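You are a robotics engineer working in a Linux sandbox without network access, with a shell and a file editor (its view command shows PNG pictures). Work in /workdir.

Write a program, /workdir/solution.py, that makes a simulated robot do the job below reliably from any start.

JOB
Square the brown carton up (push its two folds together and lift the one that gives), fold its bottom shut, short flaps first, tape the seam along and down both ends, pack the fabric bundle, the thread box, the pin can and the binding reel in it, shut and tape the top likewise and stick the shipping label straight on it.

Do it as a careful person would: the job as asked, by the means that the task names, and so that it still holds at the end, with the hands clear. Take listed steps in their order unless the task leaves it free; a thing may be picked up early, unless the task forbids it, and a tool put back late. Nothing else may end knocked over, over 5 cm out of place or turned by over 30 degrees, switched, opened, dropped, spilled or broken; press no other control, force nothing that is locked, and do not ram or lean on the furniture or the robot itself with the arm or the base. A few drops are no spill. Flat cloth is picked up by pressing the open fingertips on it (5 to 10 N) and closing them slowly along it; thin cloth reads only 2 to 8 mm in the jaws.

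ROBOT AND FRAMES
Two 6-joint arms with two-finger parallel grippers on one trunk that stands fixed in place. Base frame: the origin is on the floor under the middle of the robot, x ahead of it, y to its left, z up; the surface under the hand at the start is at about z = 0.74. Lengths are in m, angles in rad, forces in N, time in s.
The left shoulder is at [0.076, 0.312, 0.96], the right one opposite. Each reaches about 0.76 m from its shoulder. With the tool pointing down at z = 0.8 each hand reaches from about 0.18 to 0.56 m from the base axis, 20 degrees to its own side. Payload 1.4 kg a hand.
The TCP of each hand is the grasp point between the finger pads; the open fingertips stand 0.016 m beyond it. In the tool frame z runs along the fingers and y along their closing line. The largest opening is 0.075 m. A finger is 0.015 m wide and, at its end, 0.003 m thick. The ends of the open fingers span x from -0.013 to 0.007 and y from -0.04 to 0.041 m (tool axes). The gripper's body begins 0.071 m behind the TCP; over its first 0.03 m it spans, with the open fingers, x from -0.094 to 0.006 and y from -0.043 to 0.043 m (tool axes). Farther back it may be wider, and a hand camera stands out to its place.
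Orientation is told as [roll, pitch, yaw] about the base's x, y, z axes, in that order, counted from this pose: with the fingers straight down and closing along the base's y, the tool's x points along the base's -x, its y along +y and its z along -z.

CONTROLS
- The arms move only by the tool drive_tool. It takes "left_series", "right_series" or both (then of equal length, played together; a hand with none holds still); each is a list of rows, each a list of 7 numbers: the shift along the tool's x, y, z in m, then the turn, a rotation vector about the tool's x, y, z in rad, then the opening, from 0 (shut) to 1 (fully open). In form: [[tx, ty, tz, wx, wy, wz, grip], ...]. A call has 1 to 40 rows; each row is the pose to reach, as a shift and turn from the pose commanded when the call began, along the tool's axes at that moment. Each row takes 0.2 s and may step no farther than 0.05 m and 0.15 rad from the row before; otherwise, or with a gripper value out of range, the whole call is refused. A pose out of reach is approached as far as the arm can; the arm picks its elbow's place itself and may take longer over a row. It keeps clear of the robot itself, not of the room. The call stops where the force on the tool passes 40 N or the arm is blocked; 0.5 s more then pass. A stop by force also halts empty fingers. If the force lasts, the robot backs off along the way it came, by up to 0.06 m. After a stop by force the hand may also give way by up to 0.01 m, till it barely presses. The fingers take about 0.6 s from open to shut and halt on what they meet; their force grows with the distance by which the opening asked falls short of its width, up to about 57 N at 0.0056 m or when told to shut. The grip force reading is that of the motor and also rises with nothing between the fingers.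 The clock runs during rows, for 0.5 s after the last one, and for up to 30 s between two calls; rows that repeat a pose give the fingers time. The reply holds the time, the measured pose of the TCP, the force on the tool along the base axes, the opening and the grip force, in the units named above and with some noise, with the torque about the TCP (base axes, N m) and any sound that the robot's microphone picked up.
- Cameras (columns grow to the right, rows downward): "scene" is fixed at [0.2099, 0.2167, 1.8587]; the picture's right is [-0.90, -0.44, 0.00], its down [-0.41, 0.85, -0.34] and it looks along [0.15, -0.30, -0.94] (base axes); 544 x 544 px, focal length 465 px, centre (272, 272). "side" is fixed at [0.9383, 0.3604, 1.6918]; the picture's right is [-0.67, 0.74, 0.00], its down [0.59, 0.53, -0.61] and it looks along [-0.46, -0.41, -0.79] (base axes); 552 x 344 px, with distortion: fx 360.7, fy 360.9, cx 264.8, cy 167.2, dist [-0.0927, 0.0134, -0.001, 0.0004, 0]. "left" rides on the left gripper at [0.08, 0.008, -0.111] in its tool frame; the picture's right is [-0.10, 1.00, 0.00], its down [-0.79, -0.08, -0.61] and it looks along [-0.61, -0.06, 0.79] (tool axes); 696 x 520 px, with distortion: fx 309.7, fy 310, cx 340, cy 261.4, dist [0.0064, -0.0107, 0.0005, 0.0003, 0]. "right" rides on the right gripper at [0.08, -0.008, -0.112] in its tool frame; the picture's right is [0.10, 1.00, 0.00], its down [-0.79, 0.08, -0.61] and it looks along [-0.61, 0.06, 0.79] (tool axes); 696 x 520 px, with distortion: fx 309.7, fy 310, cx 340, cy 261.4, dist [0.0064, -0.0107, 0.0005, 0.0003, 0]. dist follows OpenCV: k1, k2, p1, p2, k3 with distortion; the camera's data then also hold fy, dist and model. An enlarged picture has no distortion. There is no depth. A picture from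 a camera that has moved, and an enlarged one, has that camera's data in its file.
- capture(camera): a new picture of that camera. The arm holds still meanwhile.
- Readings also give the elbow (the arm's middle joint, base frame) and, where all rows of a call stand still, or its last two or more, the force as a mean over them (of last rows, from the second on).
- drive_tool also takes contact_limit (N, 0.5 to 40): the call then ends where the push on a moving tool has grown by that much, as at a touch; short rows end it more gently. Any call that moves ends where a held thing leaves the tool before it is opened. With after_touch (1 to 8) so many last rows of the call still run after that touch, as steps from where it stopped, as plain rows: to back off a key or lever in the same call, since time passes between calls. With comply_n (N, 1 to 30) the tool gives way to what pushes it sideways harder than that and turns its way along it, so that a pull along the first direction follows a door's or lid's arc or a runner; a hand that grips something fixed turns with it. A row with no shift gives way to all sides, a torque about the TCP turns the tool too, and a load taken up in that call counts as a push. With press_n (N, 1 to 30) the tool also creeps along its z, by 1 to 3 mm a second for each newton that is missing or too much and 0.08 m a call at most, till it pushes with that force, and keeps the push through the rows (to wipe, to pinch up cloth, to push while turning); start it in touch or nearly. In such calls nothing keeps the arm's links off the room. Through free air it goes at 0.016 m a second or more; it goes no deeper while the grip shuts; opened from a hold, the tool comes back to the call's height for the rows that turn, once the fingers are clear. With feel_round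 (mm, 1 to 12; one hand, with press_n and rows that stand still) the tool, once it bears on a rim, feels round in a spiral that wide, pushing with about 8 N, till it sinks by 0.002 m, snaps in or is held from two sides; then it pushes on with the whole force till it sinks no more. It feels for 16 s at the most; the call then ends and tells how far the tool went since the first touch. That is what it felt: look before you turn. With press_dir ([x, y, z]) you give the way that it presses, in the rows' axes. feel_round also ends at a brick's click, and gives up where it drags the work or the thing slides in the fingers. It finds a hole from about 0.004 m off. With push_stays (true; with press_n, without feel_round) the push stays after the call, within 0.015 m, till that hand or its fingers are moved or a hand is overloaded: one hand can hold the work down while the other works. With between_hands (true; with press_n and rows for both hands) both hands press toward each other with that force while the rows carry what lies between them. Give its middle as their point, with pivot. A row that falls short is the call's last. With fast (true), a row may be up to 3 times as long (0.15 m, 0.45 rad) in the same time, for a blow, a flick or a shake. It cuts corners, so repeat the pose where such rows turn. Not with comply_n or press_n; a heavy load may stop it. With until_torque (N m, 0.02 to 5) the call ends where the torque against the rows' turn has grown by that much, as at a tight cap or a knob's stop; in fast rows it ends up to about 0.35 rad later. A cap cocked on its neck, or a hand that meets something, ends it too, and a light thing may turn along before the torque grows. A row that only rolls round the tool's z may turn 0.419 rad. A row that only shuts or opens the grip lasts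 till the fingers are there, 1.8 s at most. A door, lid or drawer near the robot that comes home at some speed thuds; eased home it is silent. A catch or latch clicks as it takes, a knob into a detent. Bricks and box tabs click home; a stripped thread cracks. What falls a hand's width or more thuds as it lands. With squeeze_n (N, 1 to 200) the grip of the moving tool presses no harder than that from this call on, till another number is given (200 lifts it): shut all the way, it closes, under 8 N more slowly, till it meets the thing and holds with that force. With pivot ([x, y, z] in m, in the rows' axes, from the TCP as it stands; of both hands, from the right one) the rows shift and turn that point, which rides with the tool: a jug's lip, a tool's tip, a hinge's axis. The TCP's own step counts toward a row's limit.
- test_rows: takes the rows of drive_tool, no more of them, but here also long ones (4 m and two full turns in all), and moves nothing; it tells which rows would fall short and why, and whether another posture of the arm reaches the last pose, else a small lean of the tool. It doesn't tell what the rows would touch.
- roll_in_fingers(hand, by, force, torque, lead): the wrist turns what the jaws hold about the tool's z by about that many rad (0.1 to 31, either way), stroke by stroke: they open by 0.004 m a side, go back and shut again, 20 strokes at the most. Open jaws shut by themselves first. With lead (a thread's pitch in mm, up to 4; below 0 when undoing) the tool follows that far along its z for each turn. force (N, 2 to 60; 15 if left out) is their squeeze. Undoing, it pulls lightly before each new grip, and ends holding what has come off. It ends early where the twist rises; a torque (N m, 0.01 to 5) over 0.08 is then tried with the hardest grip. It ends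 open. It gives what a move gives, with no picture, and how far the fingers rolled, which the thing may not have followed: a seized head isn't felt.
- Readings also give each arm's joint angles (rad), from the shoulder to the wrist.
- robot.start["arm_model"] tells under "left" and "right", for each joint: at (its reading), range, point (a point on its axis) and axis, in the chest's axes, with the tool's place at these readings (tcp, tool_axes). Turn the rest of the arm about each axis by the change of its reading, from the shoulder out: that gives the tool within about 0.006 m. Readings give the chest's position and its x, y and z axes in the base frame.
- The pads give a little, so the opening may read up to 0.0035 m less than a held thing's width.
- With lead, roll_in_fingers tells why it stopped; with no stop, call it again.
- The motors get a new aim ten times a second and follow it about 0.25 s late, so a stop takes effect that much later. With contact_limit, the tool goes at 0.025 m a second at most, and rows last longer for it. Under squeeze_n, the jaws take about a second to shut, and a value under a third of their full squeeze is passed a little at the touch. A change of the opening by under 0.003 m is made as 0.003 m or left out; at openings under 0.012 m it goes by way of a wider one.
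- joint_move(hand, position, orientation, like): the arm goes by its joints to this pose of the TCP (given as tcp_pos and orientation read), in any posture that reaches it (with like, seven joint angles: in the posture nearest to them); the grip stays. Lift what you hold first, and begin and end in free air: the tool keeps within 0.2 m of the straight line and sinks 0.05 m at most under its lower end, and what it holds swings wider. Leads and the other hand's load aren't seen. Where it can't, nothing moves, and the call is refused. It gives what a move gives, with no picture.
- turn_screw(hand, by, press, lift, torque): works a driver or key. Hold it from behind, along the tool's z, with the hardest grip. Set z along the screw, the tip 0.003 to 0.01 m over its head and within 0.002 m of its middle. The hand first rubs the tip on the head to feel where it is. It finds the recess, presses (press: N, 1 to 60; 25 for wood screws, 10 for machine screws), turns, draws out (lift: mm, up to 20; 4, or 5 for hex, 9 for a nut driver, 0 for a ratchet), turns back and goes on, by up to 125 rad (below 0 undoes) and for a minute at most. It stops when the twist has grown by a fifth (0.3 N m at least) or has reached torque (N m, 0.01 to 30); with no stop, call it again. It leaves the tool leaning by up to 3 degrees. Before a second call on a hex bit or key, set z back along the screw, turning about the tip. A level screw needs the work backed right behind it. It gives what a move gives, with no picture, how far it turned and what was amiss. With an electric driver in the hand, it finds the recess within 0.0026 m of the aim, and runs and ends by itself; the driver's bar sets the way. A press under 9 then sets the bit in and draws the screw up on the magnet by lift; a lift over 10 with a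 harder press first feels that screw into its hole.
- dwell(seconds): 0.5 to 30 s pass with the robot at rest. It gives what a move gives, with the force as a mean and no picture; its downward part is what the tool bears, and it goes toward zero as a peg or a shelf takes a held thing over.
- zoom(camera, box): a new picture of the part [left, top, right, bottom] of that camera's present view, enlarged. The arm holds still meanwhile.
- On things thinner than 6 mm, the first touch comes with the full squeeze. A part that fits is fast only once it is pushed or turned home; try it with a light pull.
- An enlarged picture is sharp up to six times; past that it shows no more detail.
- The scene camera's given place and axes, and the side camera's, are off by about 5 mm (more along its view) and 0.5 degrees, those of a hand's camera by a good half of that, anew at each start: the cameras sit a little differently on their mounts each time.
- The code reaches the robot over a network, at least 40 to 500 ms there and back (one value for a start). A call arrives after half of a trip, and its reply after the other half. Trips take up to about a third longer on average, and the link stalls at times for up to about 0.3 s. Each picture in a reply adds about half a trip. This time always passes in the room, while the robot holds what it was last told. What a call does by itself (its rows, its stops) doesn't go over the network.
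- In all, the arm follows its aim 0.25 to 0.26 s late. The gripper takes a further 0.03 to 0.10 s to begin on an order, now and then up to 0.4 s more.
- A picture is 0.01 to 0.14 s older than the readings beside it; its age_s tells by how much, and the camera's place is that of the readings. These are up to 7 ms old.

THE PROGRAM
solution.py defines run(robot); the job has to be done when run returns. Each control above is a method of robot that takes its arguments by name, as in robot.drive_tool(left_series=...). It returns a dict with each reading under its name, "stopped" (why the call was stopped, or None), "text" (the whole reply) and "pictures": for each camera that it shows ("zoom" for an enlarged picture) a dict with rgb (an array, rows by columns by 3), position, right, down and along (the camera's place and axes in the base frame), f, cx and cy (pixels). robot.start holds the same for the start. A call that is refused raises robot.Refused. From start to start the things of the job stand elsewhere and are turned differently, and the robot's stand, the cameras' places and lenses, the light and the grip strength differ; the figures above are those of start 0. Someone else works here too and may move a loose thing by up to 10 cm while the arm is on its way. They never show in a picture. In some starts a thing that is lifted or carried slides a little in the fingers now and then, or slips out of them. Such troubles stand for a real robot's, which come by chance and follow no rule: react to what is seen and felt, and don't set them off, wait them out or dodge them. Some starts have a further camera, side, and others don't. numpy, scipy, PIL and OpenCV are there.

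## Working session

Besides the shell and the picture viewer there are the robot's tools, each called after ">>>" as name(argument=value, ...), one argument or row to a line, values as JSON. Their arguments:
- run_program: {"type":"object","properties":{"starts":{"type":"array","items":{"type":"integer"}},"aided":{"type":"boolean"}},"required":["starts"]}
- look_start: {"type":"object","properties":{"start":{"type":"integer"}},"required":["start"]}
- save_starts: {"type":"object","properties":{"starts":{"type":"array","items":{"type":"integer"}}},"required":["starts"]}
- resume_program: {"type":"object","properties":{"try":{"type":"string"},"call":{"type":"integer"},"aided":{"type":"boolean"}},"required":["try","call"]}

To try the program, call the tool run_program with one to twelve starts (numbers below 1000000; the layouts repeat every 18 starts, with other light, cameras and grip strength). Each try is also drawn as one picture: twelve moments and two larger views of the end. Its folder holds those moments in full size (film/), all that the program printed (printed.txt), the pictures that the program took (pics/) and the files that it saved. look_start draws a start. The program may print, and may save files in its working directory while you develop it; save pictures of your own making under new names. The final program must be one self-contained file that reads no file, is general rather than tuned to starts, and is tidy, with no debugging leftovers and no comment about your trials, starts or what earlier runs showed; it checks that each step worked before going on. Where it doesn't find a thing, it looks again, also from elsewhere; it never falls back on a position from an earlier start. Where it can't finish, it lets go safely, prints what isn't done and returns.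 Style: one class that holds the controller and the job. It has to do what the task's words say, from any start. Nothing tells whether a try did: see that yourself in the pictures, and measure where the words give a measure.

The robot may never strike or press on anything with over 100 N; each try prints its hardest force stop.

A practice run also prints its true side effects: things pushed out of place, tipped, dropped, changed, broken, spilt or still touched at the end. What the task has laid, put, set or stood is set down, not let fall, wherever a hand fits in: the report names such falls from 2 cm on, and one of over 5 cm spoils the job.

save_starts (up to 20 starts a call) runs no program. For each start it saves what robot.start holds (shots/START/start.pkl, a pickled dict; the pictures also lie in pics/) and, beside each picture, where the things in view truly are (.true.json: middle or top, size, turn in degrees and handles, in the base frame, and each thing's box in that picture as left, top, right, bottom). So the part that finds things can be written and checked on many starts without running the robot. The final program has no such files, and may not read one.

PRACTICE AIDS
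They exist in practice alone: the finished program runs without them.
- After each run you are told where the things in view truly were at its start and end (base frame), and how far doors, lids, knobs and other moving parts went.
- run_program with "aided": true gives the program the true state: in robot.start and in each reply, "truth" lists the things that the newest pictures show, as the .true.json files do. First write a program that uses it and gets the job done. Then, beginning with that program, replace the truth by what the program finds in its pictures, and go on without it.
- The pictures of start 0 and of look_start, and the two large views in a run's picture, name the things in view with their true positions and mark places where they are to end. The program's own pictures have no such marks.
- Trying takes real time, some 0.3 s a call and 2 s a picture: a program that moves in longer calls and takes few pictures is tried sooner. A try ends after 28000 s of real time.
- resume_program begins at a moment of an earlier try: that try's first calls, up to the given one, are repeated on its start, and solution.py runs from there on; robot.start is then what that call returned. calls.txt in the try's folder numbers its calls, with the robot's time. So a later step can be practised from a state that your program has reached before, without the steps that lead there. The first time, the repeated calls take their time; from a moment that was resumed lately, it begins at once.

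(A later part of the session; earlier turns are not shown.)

>>> run_program(
  starts=[109,110,111,112,113,114,115,116,117,119,123,126],
)

```text
start 109: the program ran to its end; ended at 988 s after 369 calls; force stops 0; side effects: none; picture: runs/088_start109/film.png
truly, at the start (base frame, m): brown carton middle [0.429, 0.179, 0.742], turned -57.0 degrees; fabric bundle middle [0.266, 0.421, 0.756], turned -73.0 degrees; brown carton inside top [0.397, 0.158, 0.821], turned -57.0 degrees; thread box middle [0.398, 0.448, 0.755], turned -110.0 degrees; pin can middle [0.427, -0.296, 0.753], turned -135.0 degrees; binding reel middle [0.397, -0.186, 0.757], turned 115.0 degrees; shipping label middle [0.538, 0.451, 0.815], turned -113.0 degrees; label feeder middle [0.562, 0.441, 0.777], turned -113.0 degrees; brown carton right bottom flap middle [0.459, -0.015, 0.744], turned to -0.0 degrees (shut 90.0, open 0.0); brown carton back bottom flap middle [0.443, 0.002, 0.751], turned to 0.0 degrees (shut 90.0, open 0.0)
truly, at the end (base frame, m): brown carton middle [0.531, -0.007, 0.785], turned -67.0 degrees; fabric bundle middle [0.473, 0.011, 0.763], turned 112.0 degrees; thread box middle [0.415, -0.009, 0.762], turned 111.0 degrees; pin can middle [0.518, -0.078, 0.76], turned -140.0 degrees; binding reel middle [0.457, -0.09, 0.764], turned -164.0 degrees; shipping label middle [0.42, -0.047, 0.831], turned -157.0 degrees; red tape gun middle [0.503, -0.463, 0.769], turned -111.0 degrees
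truly, parts that move: brown carton right bottom flap turns from 90 (shut) to 0 (open) degrees: -0 at the start, -0.3 to 143.4 on the way, 89.8 at the end; brown carton back bottom flap turns from 90 (shut) to 0 (open) degrees: 0 at the start, -7.5 to 90.3 on the way, 90 at the end; brown carton left wall turns from 90 (shut) to 0 (open) degrees: 2 at the start, 2 to 135 on the way, 89.7 at the end; brown carton left bottom flap turns from 90 (shut) to 0 (open) degrees: 0 at the start, -0.1 to 146.9 on the way, 89.7 at the end; brown carton left top flap turns from 90 (shut) to 0 (open) degrees: 0 at the start, -1.1 to 123.6 on the way, 89.9 at the end; brown carton front bottom flap turns from 90 (shut) to 0 (open) degrees: 0 at the start, -2.4 to 90.3 on the way, 90 at the end; brown carton front top flap turns from 90 (shut) to 0 (open) degrees: 0 at the start, -14 to 90.3 on the way, 90.2 at the end; brown carton back wall turns from 90 (shut) to 0 (open) degrees: 178 at the start, 45 to 178 on the way, 90.3 at the end

start 110: the program ran to its end; ended at 987 s after 409 calls; force stops 0; side effects: none; picture: runs/088_start110/film.png
truly, at the start (base frame, m): brown carton middle [0.49, 0.083, 0.742], turned -75.0 degrees; fabric bundle middle [0.476, 0.303, 0.756], turned 105.0 degrees; brown carton inside top [0.454, 0.073, 0.821], turned -75.0 degrees; thread box middle [0.567, 0.275, 0.755], turned -106.0 degrees; pin can middle [0.44, -0.234, 0.753], turned -104.0 degrees; binding reel middle [0.41, -0.359, 0.757], turned -60.0 degrees; shipping label middle [0.651, 0.254, 0.815], turned -96.0 degrees; brown carton back bottom flap middle [0.451, -0.09, 0.751], turned to 0.0 degrees (shut 90.0, open 0.0); brown carton front bottom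 flap middle [0.41, 0.061, 0.742], turned to 0.0 degrees (shut 90.0, open 0.0); brown carton left bottom flap middle [0.408, 0.084, 0.748], turned to 0.0 degrees (shut 90.0, open 0.0); brown carton right bottom flap middle [0.461, -0.112, 0.744], turned to -0.0 degrees (shut 90.0, open 0.0); brown carton back wall middle [0.532, -0.068, 0.751], turned to 178.0 degrees (shut 90.0, open 0.0); brown carton left wall middle [0.484, 0.105, 0.748], turned to 2.0 degrees (shut 90.0, open 0.0); brown carton back top flap middle [0.612, -0.046, 0.751], turned to 0.0 degrees (shut 90.0, open 0.0); brown carton left top flap middle [0.561, 0.126, 0.748], turned to 0.0 degrees (shut 90.0, open 0.0); brown carton front top flap middle [0.571, 0.105, 0.742], turned to 0.0 degrees (shut 90.0, open 0.0)
truly, at the end (base frame, m): brown carton middle [0.528, 0.004, 0.785], turned -69.0 degrees; fabric bundle middle [0.473, 0.027, 0.763], turned -72.0 degrees; brown carton inside top [0.454, -0.025, 0.748], turned -69.0 degrees; thread box middle [0.415, 0.005, 0.762], turned 111.0 degrees; pin can middle [0.518, -0.068, 0.76], turned -71.0 degrees; binding reel middle [0.456, -0.074, 0.764], turned 50.0 degrees; shipping label middle [0.42, -0.04, 0.831], turned -159.0 degrees; red tape gun middle [0.48, -0.477, 0.769], turned -111.0 degrees
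truly, parts that move: brown carton back bottom flap turns from 90 (shut) to 0 (open) degrees: 0 at the start, -7.4 to 90.3 on the way, 90 at the end; brown carton front bottom flap turns from 90 (shut) to 0 (open) degrees: 0 at the start, -4.5 to 90.3 on the way, 90 at the end; brown carton left bottom flap turns from 90 (shut) to 0 (open) degrees: 0 at the start, 0 to 138.1 on the way, 89.7 at the end; brown carton right bottom flap turns from 90 (shut) to 0 (open) degrees: -0 at the start, -1 to 143.2 on the way, 89.8 at the end; brown carton back wall turns from 90 (shut) to 0 (open) degrees: 178 at the start, 45 to 178 on the way, 90.2 at the end; brown carton left wall turns from 90 (shut) to 0 (open) degrees: 2 at the start, 2 to 135 on the way, 89.8 at the end; brown carton back top flap turns from 90 (shut) to 0 (open) degrees: 0 at the start, -6.5 to 90.3 on the way, 90.2 at the end; brown carton left top flap turns from 90 (shut) to 0 (open) degrees: 0 at the start, -3.9 to 123.6 on the way, 89.9 at the end

start 111: the program ran to its end; ended at 1042 s after 392 calls; force stops 0; side effects: none; picture: runs/088_start111/film.png
truly, at the start (base frame, m): brown carton middle [0.545, -0.106, 0.742], turned -126.0 degrees; fabric bundle middle [0.432, 0.191, 0.756], turned -159.0 degrees; brown carton inside top [0.514, -0.084, 0.821], turned -126.0 degrees; thread box middle [0.42, 0.054, 0.755], turned -120.0 degrees; pin can middle [0.344, -0.315, 0.753], turned -68.0 degrees; binding reel middle [0.292, -0.455, 0.757], turned 132.0 degrees; shipping label middle [0.659, 0.099, 0.815], turned -133.0 degrees; brown carton back bottom flap middle [0.386, -0.183, 0.751], turned to 0.0 degrees (shut 90.0, open 0.0); brown carton back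 wall middle [0.453, -0.232, 0.751], turned to 178.0 degrees (shut 90.0, open 0.0); brown carton front bottom flap middle [0.477, -0.057, 0.742], turned to 0.0 degrees (shut 90.0, open 0.0); brown carton left bottom flap middle [0.494, -0.04, 0.748], turned to 0.0 degrees (shut 90.0, open 0.0); brown carton back top flap middle [0.52, -0.281, 0.751], turned to 0.0 degrees (shut 90.0, open 0.0); brown carton left wall middle [0.558, -0.087, 0.748], turned to 2.0 degrees (shut 90.0, open 0.0); brown carton front top flap middle [0.612, -0.155, 0.742], turned to 0.0 degrees (shut 90.0, open 0.0); brown carton left top flap middle [0.623, -0.133, 0.748], turned to 0.0 degrees (shut 90.0, open 0.0)
truly, at the end (base frame, m): brown carton middle [0.53, -0.025, 0.785], turned -65.0 degrees; fabric bundle middle [0.483, -0.014, 0.763], turned 114.0 degrees; brown carton inside top [0.458, -0.059, 0.748], turned -65.0 degrees; thread box middle [0.418, -0.033, 0.762], turned 114.0 degrees; pin can middle [0.522, -0.1, 0.76], turned -45.0 degrees; binding reel middle [0.461, -0.113, 0.764], turned -144.0 degrees; shipping label middle [0.422, -0.068, 0.831], turned -154.0 degrees; red tape gun middle [0.359, -0.532, 0.769], turned -129.0 degrees
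truly, parts that move: brown carton back bottom flap turns from 90 (shut) to 0 (open) degrees: 0 at the start, -7.5 to 90.3 on the way, 90 at the end; brown carton back wall turns from 90 (shut) to 0 (open) degrees: 178 at the start, 45 to 178 on the way, 90.3 at the end; brown carton front bottom flap turns from 90 (shut) to 0 (open) degrees: 0 at the start, -4.8 to 90.3 on the way, 90 at the end; brown carton left bottom flap turns from 90 (shut) to 0 (open) degrees: 0 at the start, 0 to 141.8 on the way, 89.7 at the end; brown carton back top flap turns from 90 (shut) to 0 (open) degrees: 0 at the start, -5.5 to 90.3 on the way, 90.2 at the end; brown carton left wall turns from 90 (shut) to 0 (open) degrees: 2 at the start, 2 to 135 on the way, 89.7 at the end; brown carton front top flap turns from 90 (shut) to 0 (open) degrees: 0 at the start, -13.4 to 90.3 on the way, 90.2 at the end; brown carton left top flap turns from 90 (shut) to 0 (open) degrees: 0 at the start, -1.3 to 123.3 on the way, 89.9 at the end

start 112: the program ran to its end; ended at 1075 s after 386 calls; force stops 1, the hardest at 40 N; side effects: none; picture: runs/088_start112/film.png
truly, at the start (base frame, m): brown carton middle [0.449, 0.078, 0.742], turned -89.0 degrees; fabric bundle middle [0.431, 0.345, 0.756], turned -139.0 degrees; brown carton inside top [0.411, 0.078, 0.821], turned -89.0 degrees; thread box middle [0.568, 0.265, 0.755], turned -95.0 degrees; pin can middle [0.378, -0.235, 0.753], turned -85.0 degrees; binding reel middle [0.378, -0.338, 0.757], turned -12.0 degrees; shipping label middle [0.672, 0.247, 0.815], turned -115.0 degrees; brown carton back bottom flap middle [0.368, -0.079, 0.751], turned to 0.0 degrees (shut 90.0, open 0.0); brown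 carton back wall middle [0.451, -0.077, 0.751], turned to 178.0 degrees (shut 90.0, open 0.0); brown carton left bottom flap middle [0.369, 0.101, 0.748], turned to 0.0 degrees (shut 90.0, open 0.0); brown carton front bottom flap middle [0.366, 0.077, 0.742], turned to 0.0 degrees (shut 90.0, open 0.0); brown carton left wall middle [0.449, 0.102, 0.748], turned to 2.0 degrees (shut 90.0, open 0.0); brown carton back top flap middle [0.534, -0.076, 0.751], turned to 0.0 degrees (shut 90.0, open 0.0); brown carton right top flap middle [0.531, -0.1, 0.744], turned to -0.0 degrees (shut 90.0, open 0.0); brown carton left top flap middle [0.528, 0.103, 0.748], turned to 0.0 degrees (shut 90.0, open 0.0); brown carton front top flap middle [0.532, 0.08, 0.742], turned to 0.0 degrees (shut 90.0, open 0.0)
truly, at the end (base frame, m): brown carton middle [0.536, 0.013, 0.785], turned -66.0 degrees; fabric bundle middle [0.486, 0.032, 0.763], turned 113.0 degrees; brown carton inside top [0.463, -0.02, 0.748], turned -66.0 degrees; thread box middle [0.424, 0.009, 0.762], turned 115.0 degrees; pin can middle [0.525, -0.057, 0.76], turned 120.0 degrees; binding reel middle [0.464, -0.073, 0.764], turned 101.0 degrees; shipping label middle [0.426, -0.028, 0.831], turned -155.0 degrees; red tape gun middle [0.45, -0.45, 0.769], turned -120.0 degrees
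truly, parts that move: brown carton back bottom flap turns from 90 (shut) to 0 (open) degrees: 0 at the start, -7 to 90.3 on the way, 90 at the end; brown carton back wall turns from 90 (shut) to 0 (open) degrees: 178 at the start, 45 to 178 on the way, 90.5 at the end; brown carton left bottom flap turns from 90 (shut) to 0 (open) degrees: 0 at the start, -0.7 to 143.1 on the way, 89.7 at the end; brown carton front bottom flap turns from 90 (shut) to 0 (open) degrees: 0 at the start, -4.9 to 90.3 on the way, 90 at the end; brown carton left wall turns from 90 (shut) to 0 (open) degrees: 2 at the start, 2 to 135 on the way, 89.5 at the end; brown carton back top flap turns from 90 (shut) to 0 (open) degrees: 0 at the start, -6.9 to 90.3 on the way, 90.2 at the end; brown carton right top flap turns from 90 (shut) to 0 (open) degrees: -0 at the start, -0 to 122.6 on the way, 89.9 at the end; brown carton left top flap turns from 90 (shut) to 0 (open) degrees: 0 at the start, -1.2 to 123.6 on the way, 89.9 at the end
Trying again, as a move was stopped in row 3 (right hand): the force on the tool passed its limit at 40 N (the readings are from after the stop); the commanded pose is now the measured one.

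start 113: the program ran to its end; ended at 968 s after 398 calls; force stops 0; side effects: none; picture: runs/088_start113/film.png
truly, at the start (base frame, m): brown carton middle [0.499, 0.164, 0.742], turned -90.0 degrees; fabric bundle middle [0.415, 0.359, 0.756], turned 75.0 degrees; brown carton inside top [0.462, 0.164, 0.821], turned -90.0 degrees; thread box middle [0.518, 0.42, 0.755], turned -93.0 degrees; pin can middle [0.438, -0.167, 0.753], turned -144.0 degrees; binding reel middle [0.44, -0.312, 0.757], turned 58.0 degrees; shipping label middle [0.635, 0.4, 0.815], turned -76.0 degrees; brown carton back bottom flap middle [0.417, 0.008, 0.751], turned to 0.0 degrees (shut 90.0, open 0.0); brown carton right bottom flap middle [0.421, -0.016, 0.744], turned to -0.0 degrees (shut 90.0, open 0.0); brown carton back wall middle [0.5, 0.008, 0.751], turned to 178.0 degrees (shut 90.0, open 0.0); brown carton front bottom flap middle [0.416, 0.164, 0.742], turned to 0.0 degrees (shut 90.0, open 0.0); brown carton left bottom flap middle [0.42, 0.187, 0.748], turned to 0.0 degrees (shut 90.0, open 0.0); brown carton back top flap middle [0.584, 0.009, 0.751], turned to 0.0 degrees (shut 90.0, open 0.0); brown carton left wall middle [0.499, 0.188, 0.748], turned to 2.0 degrees (shut 90.0, open 0.0); brown carton front top flap middle [0.583, 0.165, 0.742], turned to 0.0 degrees (shut 90.0, open 0.0); brown carton left top flap middle [0.578, 0.188, 0.748], turned to 0.0 degrees (shut 90.0, open 0.0)
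truly, at the end (base frame, m): brown carton middle [0.522, 0.006, 0.785], turned -70.0 degrees; fabric bundle middle [0.473, 0.026, 0.763], turned -70.0 degrees; brown carton inside top [0.447, -0.021, 0.748], turned -70.0 degrees; thread box middle [0.408, 0.008, 0.762], turned 110.0 degrees; pin can middle [0.505, -0.065, 0.76], turned -124.0 degrees; binding reel middle [0.445, -0.074, 0.764], turned 107.0 degrees; shipping label middle [0.413, -0.035, 0.831], turned -160.0 degrees
truly, parts that move: brown carton back bottom flap turns from 90 (shut) to 0 (open) degrees: 0 at the start, -7.4 to 90.3 on the way, 90 at the end; brown carton right bottom flap turns from 90 (shut) to 0 (open) degrees: -0 at the start, -0.2 to 145.9 on the way, 89.7 at the end; brown carton back wall turns from 90 (shut) to 0 (open) degrees: 178 at the start, 45 to 178 on the way, 90.4 at the end; brown carton front bottom flap turns from 90 (shut) to 0 (open) degrees: 0 at the start, -3.3 to 90.3 on the way, 90 at the end; brown carton left bottom flap turns from 90 (shut) to 0 (open) degrees: 0 at the start, 0 to 148 on the way, 89.7 at the end; brown carton back top flap turns from 90 (shut) to 0 (open) degrees: 0 at the start, -6.3 to 90.3 on the way, 90.2 at the end; brown carton left wall turns from 90 (shut) to 0 (open) degrees: 2 at the start, 2 to 135 on the way, 89.6 at the end; brown carton front top flap turns from 90 (shut) to 0 (open) degrees: 0 at the start, -15.4 to 90.3 on the way, 90.2 at the end

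start 114: the program ran to its end; ended at 311 s after 145 calls; force stops 0; side effects: none; picture: runs/088_start114/film.png
truly, at the start (base frame, m): brown carton middle [0.505, 0.148, 0.742], turned -85.0 degrees; fabric bundle middle [0.358, 0.318, 0.756], turned -87.0 degrees; brown carton inside top [0.467, 0.145, 0.821], turned -85.0 degrees; thread box middle [0.486, 0.345, 0.755], turned -91.0 degrees; pin can middle [0.461, -0.346, 0.753], turned -111.0 degrees; binding reel middle [0.399, -0.196, 0.757], turned -11.0 degrees; shipping label middle [0.576, 0.357, 0.815], turned -85.0 degrees; brown carton back bottom flap middle [0.434, -0.014, 0.751], turned to 0.0 degrees (shut 90.0, open 0.0); brown carton right bottom flap middle [0.44, -0.037, 0.744], turned to -0.0 degrees (shut 90.0, open 0.0); brown carton back wall middle [0.517, -0.007, 0.751], turned to 178.0 degrees (shut 90.0, open 0.0); brown carton front bottom flap middle [0.421, 0.142, 0.742], turned to 0.0 degrees (shut 90.0, open 0.0); brown carton left bottom flap middle [0.423, 0.166, 0.748], turned to 0.0 degrees (shut 90.0, open 0.0); brown carton left wall middle [0.503, 0.172, 0.748], turned to 2.0 degrees (shut 90.0, open 0.0); brown carton back top flap middle [0.6, 0.0, 0.751], turned to 0.0 degrees (shut 90.0, open 0.0); brown carton front top flap middle [0.588, 0.155, 0.742], turned to 0.0 degrees (shut 90.0, open 0.0); brown carton left top flap middle [0.582, 0.178, 0.748], turned to 0.0 degrees (shut 90.0, open 0.0)
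truly, at the end (base frame, m): brown carton middle [0.465, 0.121, 0.742], turned -91.0 degrees; fabric bundle middle [0.358, 0.318, 0.756], turned -87.0 degrees; brown carton inside top [0.427, 0.122, 0.821], turned -91.0 degrees; thread box middle [0.474, 0.268, 0.755], turned -90.0 degrees; pin can middle [0.461, -0.346, 0.753], turned -111.0 degrees; binding reel middle [0.45, -0.436, 0.757], turned -11.0 degrees; shipping label middle [0.576, 0.357, 0.815], turned -85.0 degrees
truly, parts that move: brown carton back bottom flap turns from 90 (shut) to 0 (open) degrees: 0 at the start, 0 to 0 on the way, 0 at the end; brown carton right bottom flap turns from 90 (shut) to 0 (open) degrees: -0 at the start, -0 to -0 on the way, -0 at the end; brown carton back wall turns from 90 (shut) to 0 (open) degrees: 178 at the start, 178 to 178 on the way, 178 at the end; brown carton front bottom flap turns from 90 (shut) to 0 (open) degrees: 0 at the start, 0 to 0 on the way, 0 at the end; brown carton left bottom flap turns from 90 (shut) to 0 (open) degrees: 0 at the start, 0 to 0 on the way, 0 at the end; brown carton left wall turns from 90 (shut) to 0 (open) degrees: 2 at the start, 2 to 2 on the way, 2 at the end; brown carton back top flap turns from 90 (shut) to 0 (open) degrees: 0 at the start, 0 to 0 on the way, 0 at the end; brown carton front top flap turns from 90 (shut) to 0 (open) degrees: 0 at the start, 0 to 0 on the way, 0 at the end
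Trying again, as the fingers are not on the folds.
Trying again, as the fingers are not on the folds.
Trying again, as the fingers are not on the folds.
Stopped, as the fingers are not on the folds. Still to do: square the carton up, fold its bottom shut, tape its bottom, pack it, shut its top, tape its top, stick the label on.

start 115: the program ran to its end; ended at 570 s after 230 calls; force stops 0; side effects: wr gun is still touched; picture: runs/088_start115/film.png
truly, at the start (base frame, m): fabric bundle middle [0.33, 0.446, 0.756], turned -74.0 degrees; brown carton inside top [0.425, 0.262, 0.821], turned -78.0 degrees; thread box middle [0.419, 0.462, 0.755], turned -84.0 degrees; pin can middle [0.412, -0.06, 0.753], turned 99.0 degrees; binding reel middle [0.416, -0.18, 0.757], turned -67.0 degrees; shipping label middle [0.507, 0.485, 0.815], turned -78.0 degrees; label feeder middle [0.533, 0.49, 0.777], turned -78.0 degrees; brown carton left bottom flap middle [0.379, 0.276, 0.748], turned to 0.0 degrees (shut 90.0, open 0.0)
truly, at the end (base frame, m): brown carton middle [0.422, -0.081, 0.862], turned -37.0 degrees; fabric bundle middle [0.33, 0.446, 0.756], turned -74.0 degrees; brown carton inside top [0.469, -0.017, 0.9], turned -37.0 degrees; thread box middle [0.419, 0.462, 0.755], turned -84.0 degrees; pin can middle [0.473, -0.3, 0.765], turned -91.0 degrees; binding reel middle [0.496, -0.398, 0.757], turned -37.0 degrees; shipping label middle [0.507, 0.485, 0.815], turned -78.0 degrees; red tape gun middle [0.261, 0.036, 1.29], turned -36.0 degrees; label feeder middle [0.533, 0.49, 0.777], turned -78.0 degrees
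truly, parts that move: brown carton left bottom flap turns from 90 (shut) to 0 (open) degrees: 0 at the start, -0.2 to 146.6 on the way, 90 at the end; brown carton front bottom flap turns from 90 (shut) to 0 (open) degrees: 0 at the start, -4.5 to 90.3 on the way, 90.3 at the end; brown carton left wall turns from 90 (shut) to 0 (open) degrees: 2 at the start, 2 to 135 on the way, 89 at the end; brown carton left top flap turns from 90 (shut) to 0 (open) degrees: 0 at the start, -1.3 to 0.1 on the way, -1.2 at the end; brown carton front top flap turns from 90 (shut) to 0 (open) degrees: 0 at the start, -5.1 to 2.4 on the way, 1.2 at the end; brown carton back bottom flap turns from 90 (shut) to 0 (open) degrees: 0 at the start, -8.2 to 90.3 on the way, 90.3 at the end; brown carton back wall turns from 90 (shut) to 0 (open) degrees: 178 at the start, 45 to 178 on the way, 91 at the end; brown carton right bottom flap turns from 90 (shut) to 0 (open) degrees: -0 at the start, -0.4 to 141.5 on the way, 87.9 at the end
Trying again, as a thing has slipped out of the jaws.
Trying again, as the right hand is held up.
Trying again, as row 19 steps farther than a row can; nothing moved.
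Trying again, as row 5 steps farther than a row can; nothing moved.
Stopped, as the right hand is held up. Still to do: tape its bottom, pack it, shut its top, tape its top, stick the label on.

start 116: the program ran to its end; ended at 1066 s after 390 calls; force stops 0; side effects: none; picture: runs/088_start116/film.png
truly, at the start (base frame, m): fabric bundle middle [0.411, 0.406, 0.756], turned 69.0 degrees; brown carton inside top [0.516, 0.153, 0.821], turned -111.0 degrees; thread box middle [0.508, 0.41, 0.755], turned -86.0 degrees; pin can middle [0.408, -0.163, 0.753], turned 148.0 degrees; binding reel middle [0.403, -0.258, 0.757], turned -123.0 degrees; shipping label middle [0.597, 0.444, 0.815], turned -77.0 degrees; brown carton right bottom flap middle [0.412, 0.001, 0.744], turned to -0.0 degrees (shut 90.0, open 0.0); brown carton back bottom flap middle [0.417, 0.024, 0.751], turned to 0.0 degrees (shut 90.0, open 0.0); brown carton back wall middle [0.495, -0.006, 0.751], turned to 178.0 degrees (shut 90.0, open 0.0); brown carton back top flap middle [0.573, -0.036, 0.751], turned to 0.0 degrees (shut 90.0, open 0.0); brown carton front bottom flap middle [0.474, 0.17, 0.742], turned to 0.0 degrees (shut 90.0, open 0.0); brown carton left bottom flap middle [0.486, 0.19, 0.748], turned to 0.0 degrees (shut 90.0, open 0.0); brown carton left wall middle [0.56, 0.161, 0.748], turned to 2.0 degrees (shut 90.0, open 0.0); brown carton front top flap middle [0.629, 0.109, 0.742], turned to 0.0 degrees (shut 90.0, open 0.0); label feeder middle [0.622, 0.45, 0.777], turned -77.0 degrees; brown carton left top flap middle [0.634, 0.132, 0.748], turned to 0.0 degrees (shut 90.0, open 0.0)
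truly, at the end (base frame, m): brown carton middle [0.538, 0.01, 0.785], turned -66.0 degrees; fabric bundle middle [0.484, 0.026, 0.763], turned -70.0 degrees; brown carton inside top [0.465, -0.022, 0.748], turned -66.0 degrees; thread box middle [0.425, 0.004, 0.762], turned -69.0 degrees; pin can middle [0.527, -0.062, 0.76], turned 174.0 degrees; binding reel middle [0.465, -0.07, 0.764], turned -12.0 degrees; shipping label middle [0.427, -0.03, 0.831], turned -156.0 degrees; red tape gun middle [0.463, -0.446, 0.769], turned -100.0 degrees
truly, parts that move: brown carton right bottom flap turns from 90 (shut) to 0 (open) degrees: -0 at the start, -0.2 to 144 on the way, 89.8 at the end; brown carton back bottom flap turns from 90 (shut) to 0 (open) degrees: 0 at the start, -7.8 to 90.3 on the way, 90 at the end; brown carton back wall turns from 90 (shut) to 0 (open) degrees: 178 at the start, 45 to 178 on the way, 90.4 at the end; brown carton back top flap turns from 90 (shut) to 0 (open) degrees: 0 at the start, -6.1 to 90.3 on the way, 90.2 at the end; brown carton front bottom flap turns from 90 (shut) to 0 (open) degrees: 0 at the start, -2.1 to 90.3 on the way, 90 at the end; brown carton left bottom flap turns from 90 (shut) to 0 (open) degrees: 0 at the start, 0 to 142.8 on the way, 89.7 at the end; brown carton left wall turns from 90 (shut) to 0 (open) degrees: 2 at the start, 2 to 135 on the way, 89.6 at the end; brown carton front top flap turns from 90 (shut) to 0 (open) degrees: 0 at the start, -14.1 to 90.3 on the way, 90.2 at the end

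start 117: the program ran to its end; ended at 995 s after 409 calls; force stops 1, the hardest at 40 N; side effects: none; picture: runs/088_start117/film.png
truly, at the start (base frame, m): brown carton middle [0.456, 0.074, 0.742], turned -90.0 degrees; fabric bundle middle [0.356, 0.353, 0.756], turned -99.0 degrees; brown carton inside top [0.418, 0.074, 0.821], turned -90.0 degrees; thread box middle [0.44, 0.332, 0.755], turned 73.0 degrees; pin can middle [0.33, -0.262, 0.753], turned -1.0 degrees; binding reel middle [0.333, -0.344, 0.757], turned -143.0 degrees; shipping label middle [0.543, 0.277, 0.815], turned -90.0 degrees; brown carton back bottom flap middle [0.374, -0.082, 0.751], turned to 0.0 degrees (shut 90.0, open 0.0); brown carton front bottom flap middle [0.373, 0.074, 0.742], turned to 0.0 degrees (shut 90.0, open 0.0); brown carton back wall middle [0.457, -0.082, 0.751], turned to 178.0 degrees (shut 90.0, open 0.0); brown carton left bottom flap middle [0.376, 0.097, 0.748], turned to 0.0 degrees (shut 90.0, open 0.0); brown carton left wall middle [0.456, 0.098, 0.748], turned to 2.0 degrees (shut 90.0, open 0.0); brown carton back top flap middle [0.54, -0.081, 0.751], turned to 0.0 degrees (shut 90.0, open 0.0); brown carton front top flap middle [0.539, 0.075, 0.742], turned to 0.0 degrees (shut 90.0, open 0.0); brown carton left top flap middle [0.535, 0.098, 0.748], turned to 0.0 degrees (shut 90.0, open 0.0); red tape gun middle [0.588, -0.299, 0.769], turned 10.0 degrees
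truly, at the end (base frame, m): brown carton middle [0.529, -0.022, 0.785], turned -65.0 degrees; brown carton inside top [0.457, -0.055, 0.748], turned -65.0 degrees; thread box middle [0.413, -0.027, 0.762], turned -68.0 degrees; pin can middle [0.519, -0.097, 0.76], turned 25.0 degrees; binding reel middle [0.456, -0.106, 0.764], turned -36.0 degrees; shipping label middle [0.422, -0.068, 0.831], turned -155.0 degrees; red tape gun middle [0.421, -0.571, 0.769], turned -99.0 degrees
truly, parts that move: brown carton back bottom flap turns from 90 (shut) to 0 (open) degrees: 0 at the start, -7.4 to 90.3 on the way, 90 at the end; brown carton front bottom flap turns from 90 (shut) to 0 (open) degrees: 0 at the start, -4.1 to 90.3 on the way, 90 at the end; brown carton back wall turns from 90 (shut) to 0 (open) degrees: 178 at the start, 45 to 178 on the way, 90.3 at the end; brown carton left bottom flap turns from 90 (shut) to 0 (open) degrees: 0 at the start, 0 to 145.1 on the way, 89.7 at the end; brown carton left wall turns from 90 (shut) to 0 (open) degrees: 2 at the start, 2 to 135 on the way, 89.7 at the end; brown carton back top flap turns from 90 (shut) to 0 (open) degrees: 0 at the start, -6.8 to 90.3 on the way, 90.2 at the end; brown carton front top flap turns from 90 (shut) to 0 (open) degrees: 0 at the start, -14.9 to 90.3 on the way, 90.2 at the end; brown carton left top flap turns from 90 (shut) to 0 (open) degrees: 0 at the start, -1.5 to 123.6 on the way, 89.9 at the end
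Trying again, as a move was stopped in row 2 (right hand): the force on the tool passed its limit at 40 N (the readings are from after the stop); the commanded pose is now the measured one.
Trying again, as a thing has slipped out of the jaws.

start 119: the program ran to its end; ended at 1032 s after 428 calls; force stops 0; side effects: none; picture: runs/088_start119/film.png
truly, at the start (base frame, m): fabric bundle middle [0.29, 0.394, 0.756], turned 111.0 degrees; brown carton inside top [0.501, 0.169, 0.821], turned -112.0 degrees; thread box middle [0.337, 0.273, 0.755], turned -86.0 degrees; pin can middle [0.419, -0.115, 0.753], turned -60.0 degrees; binding reel middle [0.475, -0.225, 0.757], turned -65.0 degrees; shipping label middle [0.479, 0.455, 0.815], turned -91.0 degrees; brown carton left bottom flap middle [0.471, 0.206, 0.748], turned to 0.0 degrees (shut 90.0, open 0.0); brown carton right bottom flap middle [0.395, 0.018, 0.744], turned to -0.0 degrees (shut 90.0, open 0.0); brown carton front bottom flap middle [0.458, 0.186, 0.742], turned to 0.0 degrees (shut 90.0, open 0.0); brown carton back bottom flap middle [0.4, 0.041, 0.751], turned to 0.0 degrees (shut 90.0, open 0.0); brown carton right wall middle [0.469, -0.012, 0.744], turned to 2.0 degrees (shut 90.0, open 0.0); brown carton back wall middle [0.477, 0.01, 0.751], turned to 178.0 degrees (shut 90.0, open 0.0); brown carton left wall middle [0.544, 0.177, 0.748], turned to 2.0 degrees (shut 90.0, open 0.0); label feeder middle [0.505, 0.454, 0.777], turned -91.0 degrees; brown carton back top flap middle [0.555, -0.021, 0.751], turned to 0.0 degrees (shut 90.0, open 0.0); brown carton left top flap middle [0.618, 0.147, 0.748], turned to 0.0 degrees (shut 90.0, open 0.0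)
truly, at the end (base frame, m): brown carton middle [0.535, 0.004, 0.785], turned -67.0 degrees; fabric bundle middle [0.479, 0.016, 0.763], turned -68.0 degrees; brown carton inside top [0.461, -0.028, 0.748], turned -67.0 degrees; thread box middle [0.421, -0.003, 0.762], turned 113.0 degrees; pin can middle [0.524, -0.067, 0.76], turned 158.0 degrees; binding reel middle [0.464, -0.08, 0.764], turned 138.0 degrees; shipping label middle [0.427, -0.038, 0.831], turned -157.0 degrees; label feeder middle [0.505, 0.454, 0.777], turned -91.0 degrees
truly, parts that move: brown carton left bottom flap turns from 90 (shut) to 0 (open) degrees: 0 at the start, 0 to 146.2 on the way, 89.7 at the end; brown carton right bottom flap turns from 90 (shut) to 0 (open) degrees: -0 at the start, -0.2 to 144.3 on the way, 89.7 at the end; brown carton front bottom flap turns from 90 (shut) to 0 (open) degrees: 0 at the start, -4.6 to 90.3 on the way, 90 at the end; brown carton back bottom flap turns from 90 (shut) to 0 (open) degrees: 0 at the start, -8 to 90.3 on the way, 90 at the end; brown carton right wall turns from 90 (shut) to 0 (open) degrees: 2 at the start, 2 to 135 on the way, 89.8 at the end; brown carton back wall turns from 90 (shut) to 0 (open) degrees: 178 at the start, 45 to 178 on the way, 90.2 at the end; brown carton left wall turns from 90 (shut) to 0 (open) degrees: 2 at the start, 2 to 135 on the way, 89.8 at the end; brown carton back top flap turns from 90 (shut) to 0 (open) degrees: 0 at the start, -7.2 to 90.3 on the way, 90.2 at the end
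Trying again, as a thing has slipped out of the jaws.

start 123: the program ran to its end; ended at 1070 s after 388 calls; force stops 0; side effects: none; picture: runs/088_start123/film.png
truly, at the start (base frame, m): brown carton middle [0.459, -0.006, 0.742], turned -102.0 degrees; fabric bundle middle [0.628, 0.018, 0.756], turned 80.0 degrees; brown carton inside top [0.422, 0.002, 0.821], turned -102.0 degrees; thread box middle [0.497, 0.188, 0.755], turned -108.0 degrees; pin can middle [0.3, -0.307, 0.753], turned -102.0 degrees; binding reel middle [0.244, -0.455, 0.757], turned 177.0 degrees; shipping label middle [0.587, 0.174, 0.815], turned -102.0 degrees; brown carton back bottom flap middle [0.345, -0.141, 0.751], turned to 0.0 degrees (shut 90.0, open 0.0); brown carton back wall middle [0.427, -0.158, 0.751], turned to 178.0 degrees (shut 90.0, open 0.0); brown carton back top flap middle [0.508, -0.175, 0.751], turned to 0.0 degrees (shut 90.0, open 0.0); brown carton front bottom flap middle [0.378, 0.012, 0.742], turned to 0.0 degrees (shut 90.0, open 0.0); brown carton left bottom flap middle [0.386, 0.034, 0.748], turned to 0.0 degrees (shut 90.0, open 0.0); red tape gun middle [0.508, -0.398, 0.769], turned -2.0 degrees; brown carton left wall middle [0.464, 0.018, 0.748], turned to 2.0 degrees (shut 90.0, open 0.0); brown carton front top flap middle [0.541, -0.023, 0.742], turned to 0.0 degrees (shut 90.0, open 0.0); brown carton left top flap middle [0.542, 0.001, 0.748], turned to 0.0 degrees (shut 90.0, open 0.0)
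truly, at the end (base frame, m): brown carton middle [0.533, -0.07, 0.785], turned -65.0 degrees; fabric bundle middle [0.485, -0.056, 0.763], turned -66.0 degrees; brown carton inside top [0.46, -0.103, 0.748], turned -65.0 degrees; thread box middle [0.424, -0.077, 0.762], turned 114.0 degrees; pin can middle [0.52, -0.142, 0.76], turned -77.0 degrees; binding reel middle [0.461, -0.156, 0.764], turned -130.0 degrees; shipping label middle [0.424, -0.113, 0.831], turned -155.0 degrees; red tape gun middle [0.331, -0.517, 0.769], turned -109.0 degrees
truly, parts that move: brown carton back bottom flap turns from 90 (shut) to 0 (open) degrees: 0 at the start, -8.1 to 90.3 on the way, 90 at the end; brown carton back wall turns from 90 (shut) to 0 (open) degrees: 178 at the start, 45 to 178 on the way, 90.4 at the end; brown carton back top flap turns from 90 (shut) to 0 (open) degrees: 0 at the start, -7.2 to 90.3 on the way, 90.2 at the end; brown carton front bottom flap turns from 90 (shut) to 0 (open) degrees: 0 at the start, -5.6 to 90.3 on the way, 90 at the end; brown carton left bottom flap turns from 90 (shut) to 0 (open) degrees: 0 at the start, 0 to 140.6 on the way, 89.7 at the end; brown carton left wall turns from 90 (shut) to 0 (open) degrees: 2 at the start, 2 to 135 on the way, 89.6 at the end; brown carton front top flap turns from 90 (shut) to 0 (open) degrees: 0 at the start, -15.6 to 90.3 on the way, 90.2 at the end; brown carton left top flap turns from 90 (shut) to 0 (open) degrees: 0 at the start, -1.5 to 121.7 on the way, 89.9 at the end

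start 126: the program ran to its end; ended at 1025 s after 370 calls; force stops 0; side effects: none; picture: runs/088_start126/film.png
truly, at the start (base frame, m): brown carton middle [0.461, 0.054, 0.742], turned -98.0 degrees; fabric bundle middle [0.379, 0.241, 0.756], turned -48.0 degrees; brown carton inside top [0.424, 0.059, 0.821], turned -98.0 degrees; thread box middle [0.493, 0.341, 0.755], turned -98.0 degrees; pin can middle [0.317, -0.277, 0.753], turned -61.0 degrees; binding reel middle [0.306, -0.437, 0.757], turned 66.0 degrees; shipping label middle [0.575, 0.243, 0.815], turned -98.0 degrees; brown carton back bottom flap middle [0.358, -0.09, 0.751], turned to 0.0 degrees (shut 90.0, open 0.0); brown carton back wall middle [0.441, -0.1, 0.751], turned to 178.0 degrees (shut 90.0, open 0.0); brown carton front bottom flap middle [0.378, 0.065, 0.742], turned to 0.0 degrees (shut 90.0, open 0.0); brown carton left bottom flap middle [0.385, 0.088, 0.748], turned to 0.0 degrees (shut 90.0, open 0.0); brown carton back top flap middle [0.523, -0.111, 0.751], turned to 0.0 degrees (shut 90.0, open 0.0); brown carton left wall middle [0.464, 0.078, 0.748], turned to 2.0 degrees (shut 90.0, open 0.0); brown carton front top flap middle [0.544, 0.043, 0.742], turned to 0.0 degrees (shut 90.0, open 0.0); brown carton left top flap middle [0.543, 0.067, 0.748], turned to 0.0 degrees (shut 90.0, open 0.0); red tape gun middle [0.54, -0.334, 0.769], turned 2.0 degrees
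truly, at the end (base frame, m): brown carton middle [0.529, -0.015, 0.785], turned -66.0 degrees; fabric bundle middle [0.477, -0.002, 0.763], turned -68.0 degrees; brown carton inside top [0.457, -0.047, 0.748], turned -66.0 degrees; thread box middle [0.415, -0.022, 0.762], turned 114.0 degrees; pin can middle [0.52, -0.087, 0.76], turned -40.0 degrees; binding reel middle [0.458, -0.099, 0.764], turned 149.0 degrees; shipping label middle [0.42, -0.06, 0.831], turned -156.0 degrees; red tape gun middle [0.423, -0.471, 0.769], turned -79.0 degrees
truly, parts that move: brown carton back bottom flap turns from 90 (shut) to 0 (open) degrees: 0 at the start, -7.2 to 90.3 on the way, 90 at the end; brown carton back wall turns from 90 (shut) to 0 (open) degrees: 178 at the start, 45 to 178 on the way, 90.3 at the end; brown carton front bottom flap turns from 90 (shut) to 0 (open) degrees: 0 at the start, -3.5 to 90.3 on the way, 90 at the end; brown carton left bottom flap turns from 90 (shut) to 0 (open) degrees: 0 at the start, 0 to 145.6 on the way, 89.7 at the end; brown carton back top flap turns from 90 (shut) to 0 (open) degrees: 0 at the start, -7.5 to 90.3 on the way, 90.2 at the end; brown carton left wall turns from 90 (shut) to 0 (open) degrees: 2 at the start, 2 to 135 on the way, 89.7 at the end; brown carton front top flap turns from 90 (shut) to 0 (open) degrees: 0 at the start, -13.6 to 90.3 on the way, 90.2 at the end; brown carton left top flap turns from 90 (shut) to 0 (open) degrees: 0 at the start, -1.2 to 123.6 on the way, 89.9 at the end
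```

```bash
cd /workdir; ls; ls tries 2>/dev/null | tail -30; wc -l src/*.py
```

```text
b.py
cal.py
cal2.py
cal3.py
cam.py
dr.py
dry.py
e1.py
e10.py
e11.py
e12.py
e13.py
e14.py
e15.py
e16.py
e17.py
e18.py
e19.py
e2.py
e20.py
e21.py
e22.py
e23.py
e24.py
e25.py
e26.py
e27.py
e28.py
e29.py
e3.py
e30.py
e31.py
e4.py
e5.py
e6.py
e7.py
e8.py
e9.py
ed.py
final_087.py
final_088.py
geo.py
kin.py
l.py
lg.py
lib0.py
lib1.py
lint.py
maps.py
mk.py
mont.py
pic.py
pics
pl.py
runs
shots
sn.py
solution.py
src
src_084
start0
t.py
t2.py
t_fit.py
t_lab.py
t_like.py
t_su.py
t_su2.py
t_tape.py
t_zone.py
tc.py
tc2.py
tc3.py
tc4.py
tg.py
tv.py
v
x.py
x1.py
x2.py
x3.py
x4.py
   352 src/a_kin.py
   347 src/b_vis.py
   192 src/c_way.py
   427 src/d_ctl.py
   112 src/dev.py
   574 src/e_job.py
     4 src/z_run.py
  2008 total
045_start5@108 (log 45 last) = gun in flip grasp 35 mm off right end wall, left holding. Gun true vs read within 3 mm. Right cam doesn't see roller.
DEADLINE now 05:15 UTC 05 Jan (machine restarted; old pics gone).
Runs 046/047 (e22.py, lib1 Gun class): tape pays out ('heard: rip' in reply text) when roller is pressed on end wall with 5.5 N (not with 2.8 N), on top with ~3 N down. Pay-out tension tiny (<1 N). Roller soft: .17 N/mm, z and m coupled; roller touches wall at u=.110, top at z=+.018 (read).
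Run 048 (e22.py): tape from wall (6 N) over the edge to u=.017 holds both flaps at 90 after left lifts. 048_start5@121 (log 48 last) = half taped, left lifted.
Run 049: tape is laid only where roller presses >=~3 N (short gaps get filled); 'heard: snap' when roller is ~.12 from last stuck point. Last wall needs left brace on far flap: only has clearance at psi -40..-45 (tip u=0,m=.055, z=-Z+.35rad-.4tang, J6 roll -100). geo.gun_spheres/gun_pose.
PLAN: short flaps+hold at psi -85; far pinch carries to -62; near pinch carries to -42; tape; two-fingertip press rotates to -90; two 90deg two-hand squeeze turns on end walls (tools sweep forward->down).
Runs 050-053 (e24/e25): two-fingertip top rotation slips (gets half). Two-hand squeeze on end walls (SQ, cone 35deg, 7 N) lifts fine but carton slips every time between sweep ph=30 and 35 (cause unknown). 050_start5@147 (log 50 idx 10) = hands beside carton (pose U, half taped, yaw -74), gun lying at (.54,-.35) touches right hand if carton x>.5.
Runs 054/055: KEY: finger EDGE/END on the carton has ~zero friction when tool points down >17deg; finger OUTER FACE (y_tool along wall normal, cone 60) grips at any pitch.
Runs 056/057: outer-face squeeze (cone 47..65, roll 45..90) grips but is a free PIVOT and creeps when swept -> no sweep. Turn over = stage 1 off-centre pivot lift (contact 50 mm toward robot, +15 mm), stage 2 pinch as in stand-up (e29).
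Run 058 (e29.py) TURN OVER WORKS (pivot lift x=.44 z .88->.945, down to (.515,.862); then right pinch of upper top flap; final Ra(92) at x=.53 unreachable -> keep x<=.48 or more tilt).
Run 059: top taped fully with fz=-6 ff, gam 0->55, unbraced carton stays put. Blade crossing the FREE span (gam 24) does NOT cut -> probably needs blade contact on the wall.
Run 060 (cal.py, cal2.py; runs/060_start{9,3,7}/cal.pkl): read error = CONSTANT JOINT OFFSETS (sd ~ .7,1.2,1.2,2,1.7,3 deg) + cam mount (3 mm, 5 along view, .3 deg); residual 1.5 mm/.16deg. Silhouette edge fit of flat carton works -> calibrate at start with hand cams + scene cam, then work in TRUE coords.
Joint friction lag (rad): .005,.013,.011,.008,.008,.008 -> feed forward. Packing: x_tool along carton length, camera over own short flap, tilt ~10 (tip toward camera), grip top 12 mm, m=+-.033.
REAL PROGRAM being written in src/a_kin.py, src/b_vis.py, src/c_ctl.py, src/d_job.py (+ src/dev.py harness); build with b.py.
CTX6: b.py 'stage;stage;!code' [RUN_START CALL] [-x extra.py] = dev build (src/dev.py writes log.txt + snaps.pkl into the run folder; snapshots at each stage start, keyed by call no.); b.py alone = final. dr.py 'stages' [starts] [-v] = dry run (Q=-q quiet; cache /tmp/mapN.pkl).
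```

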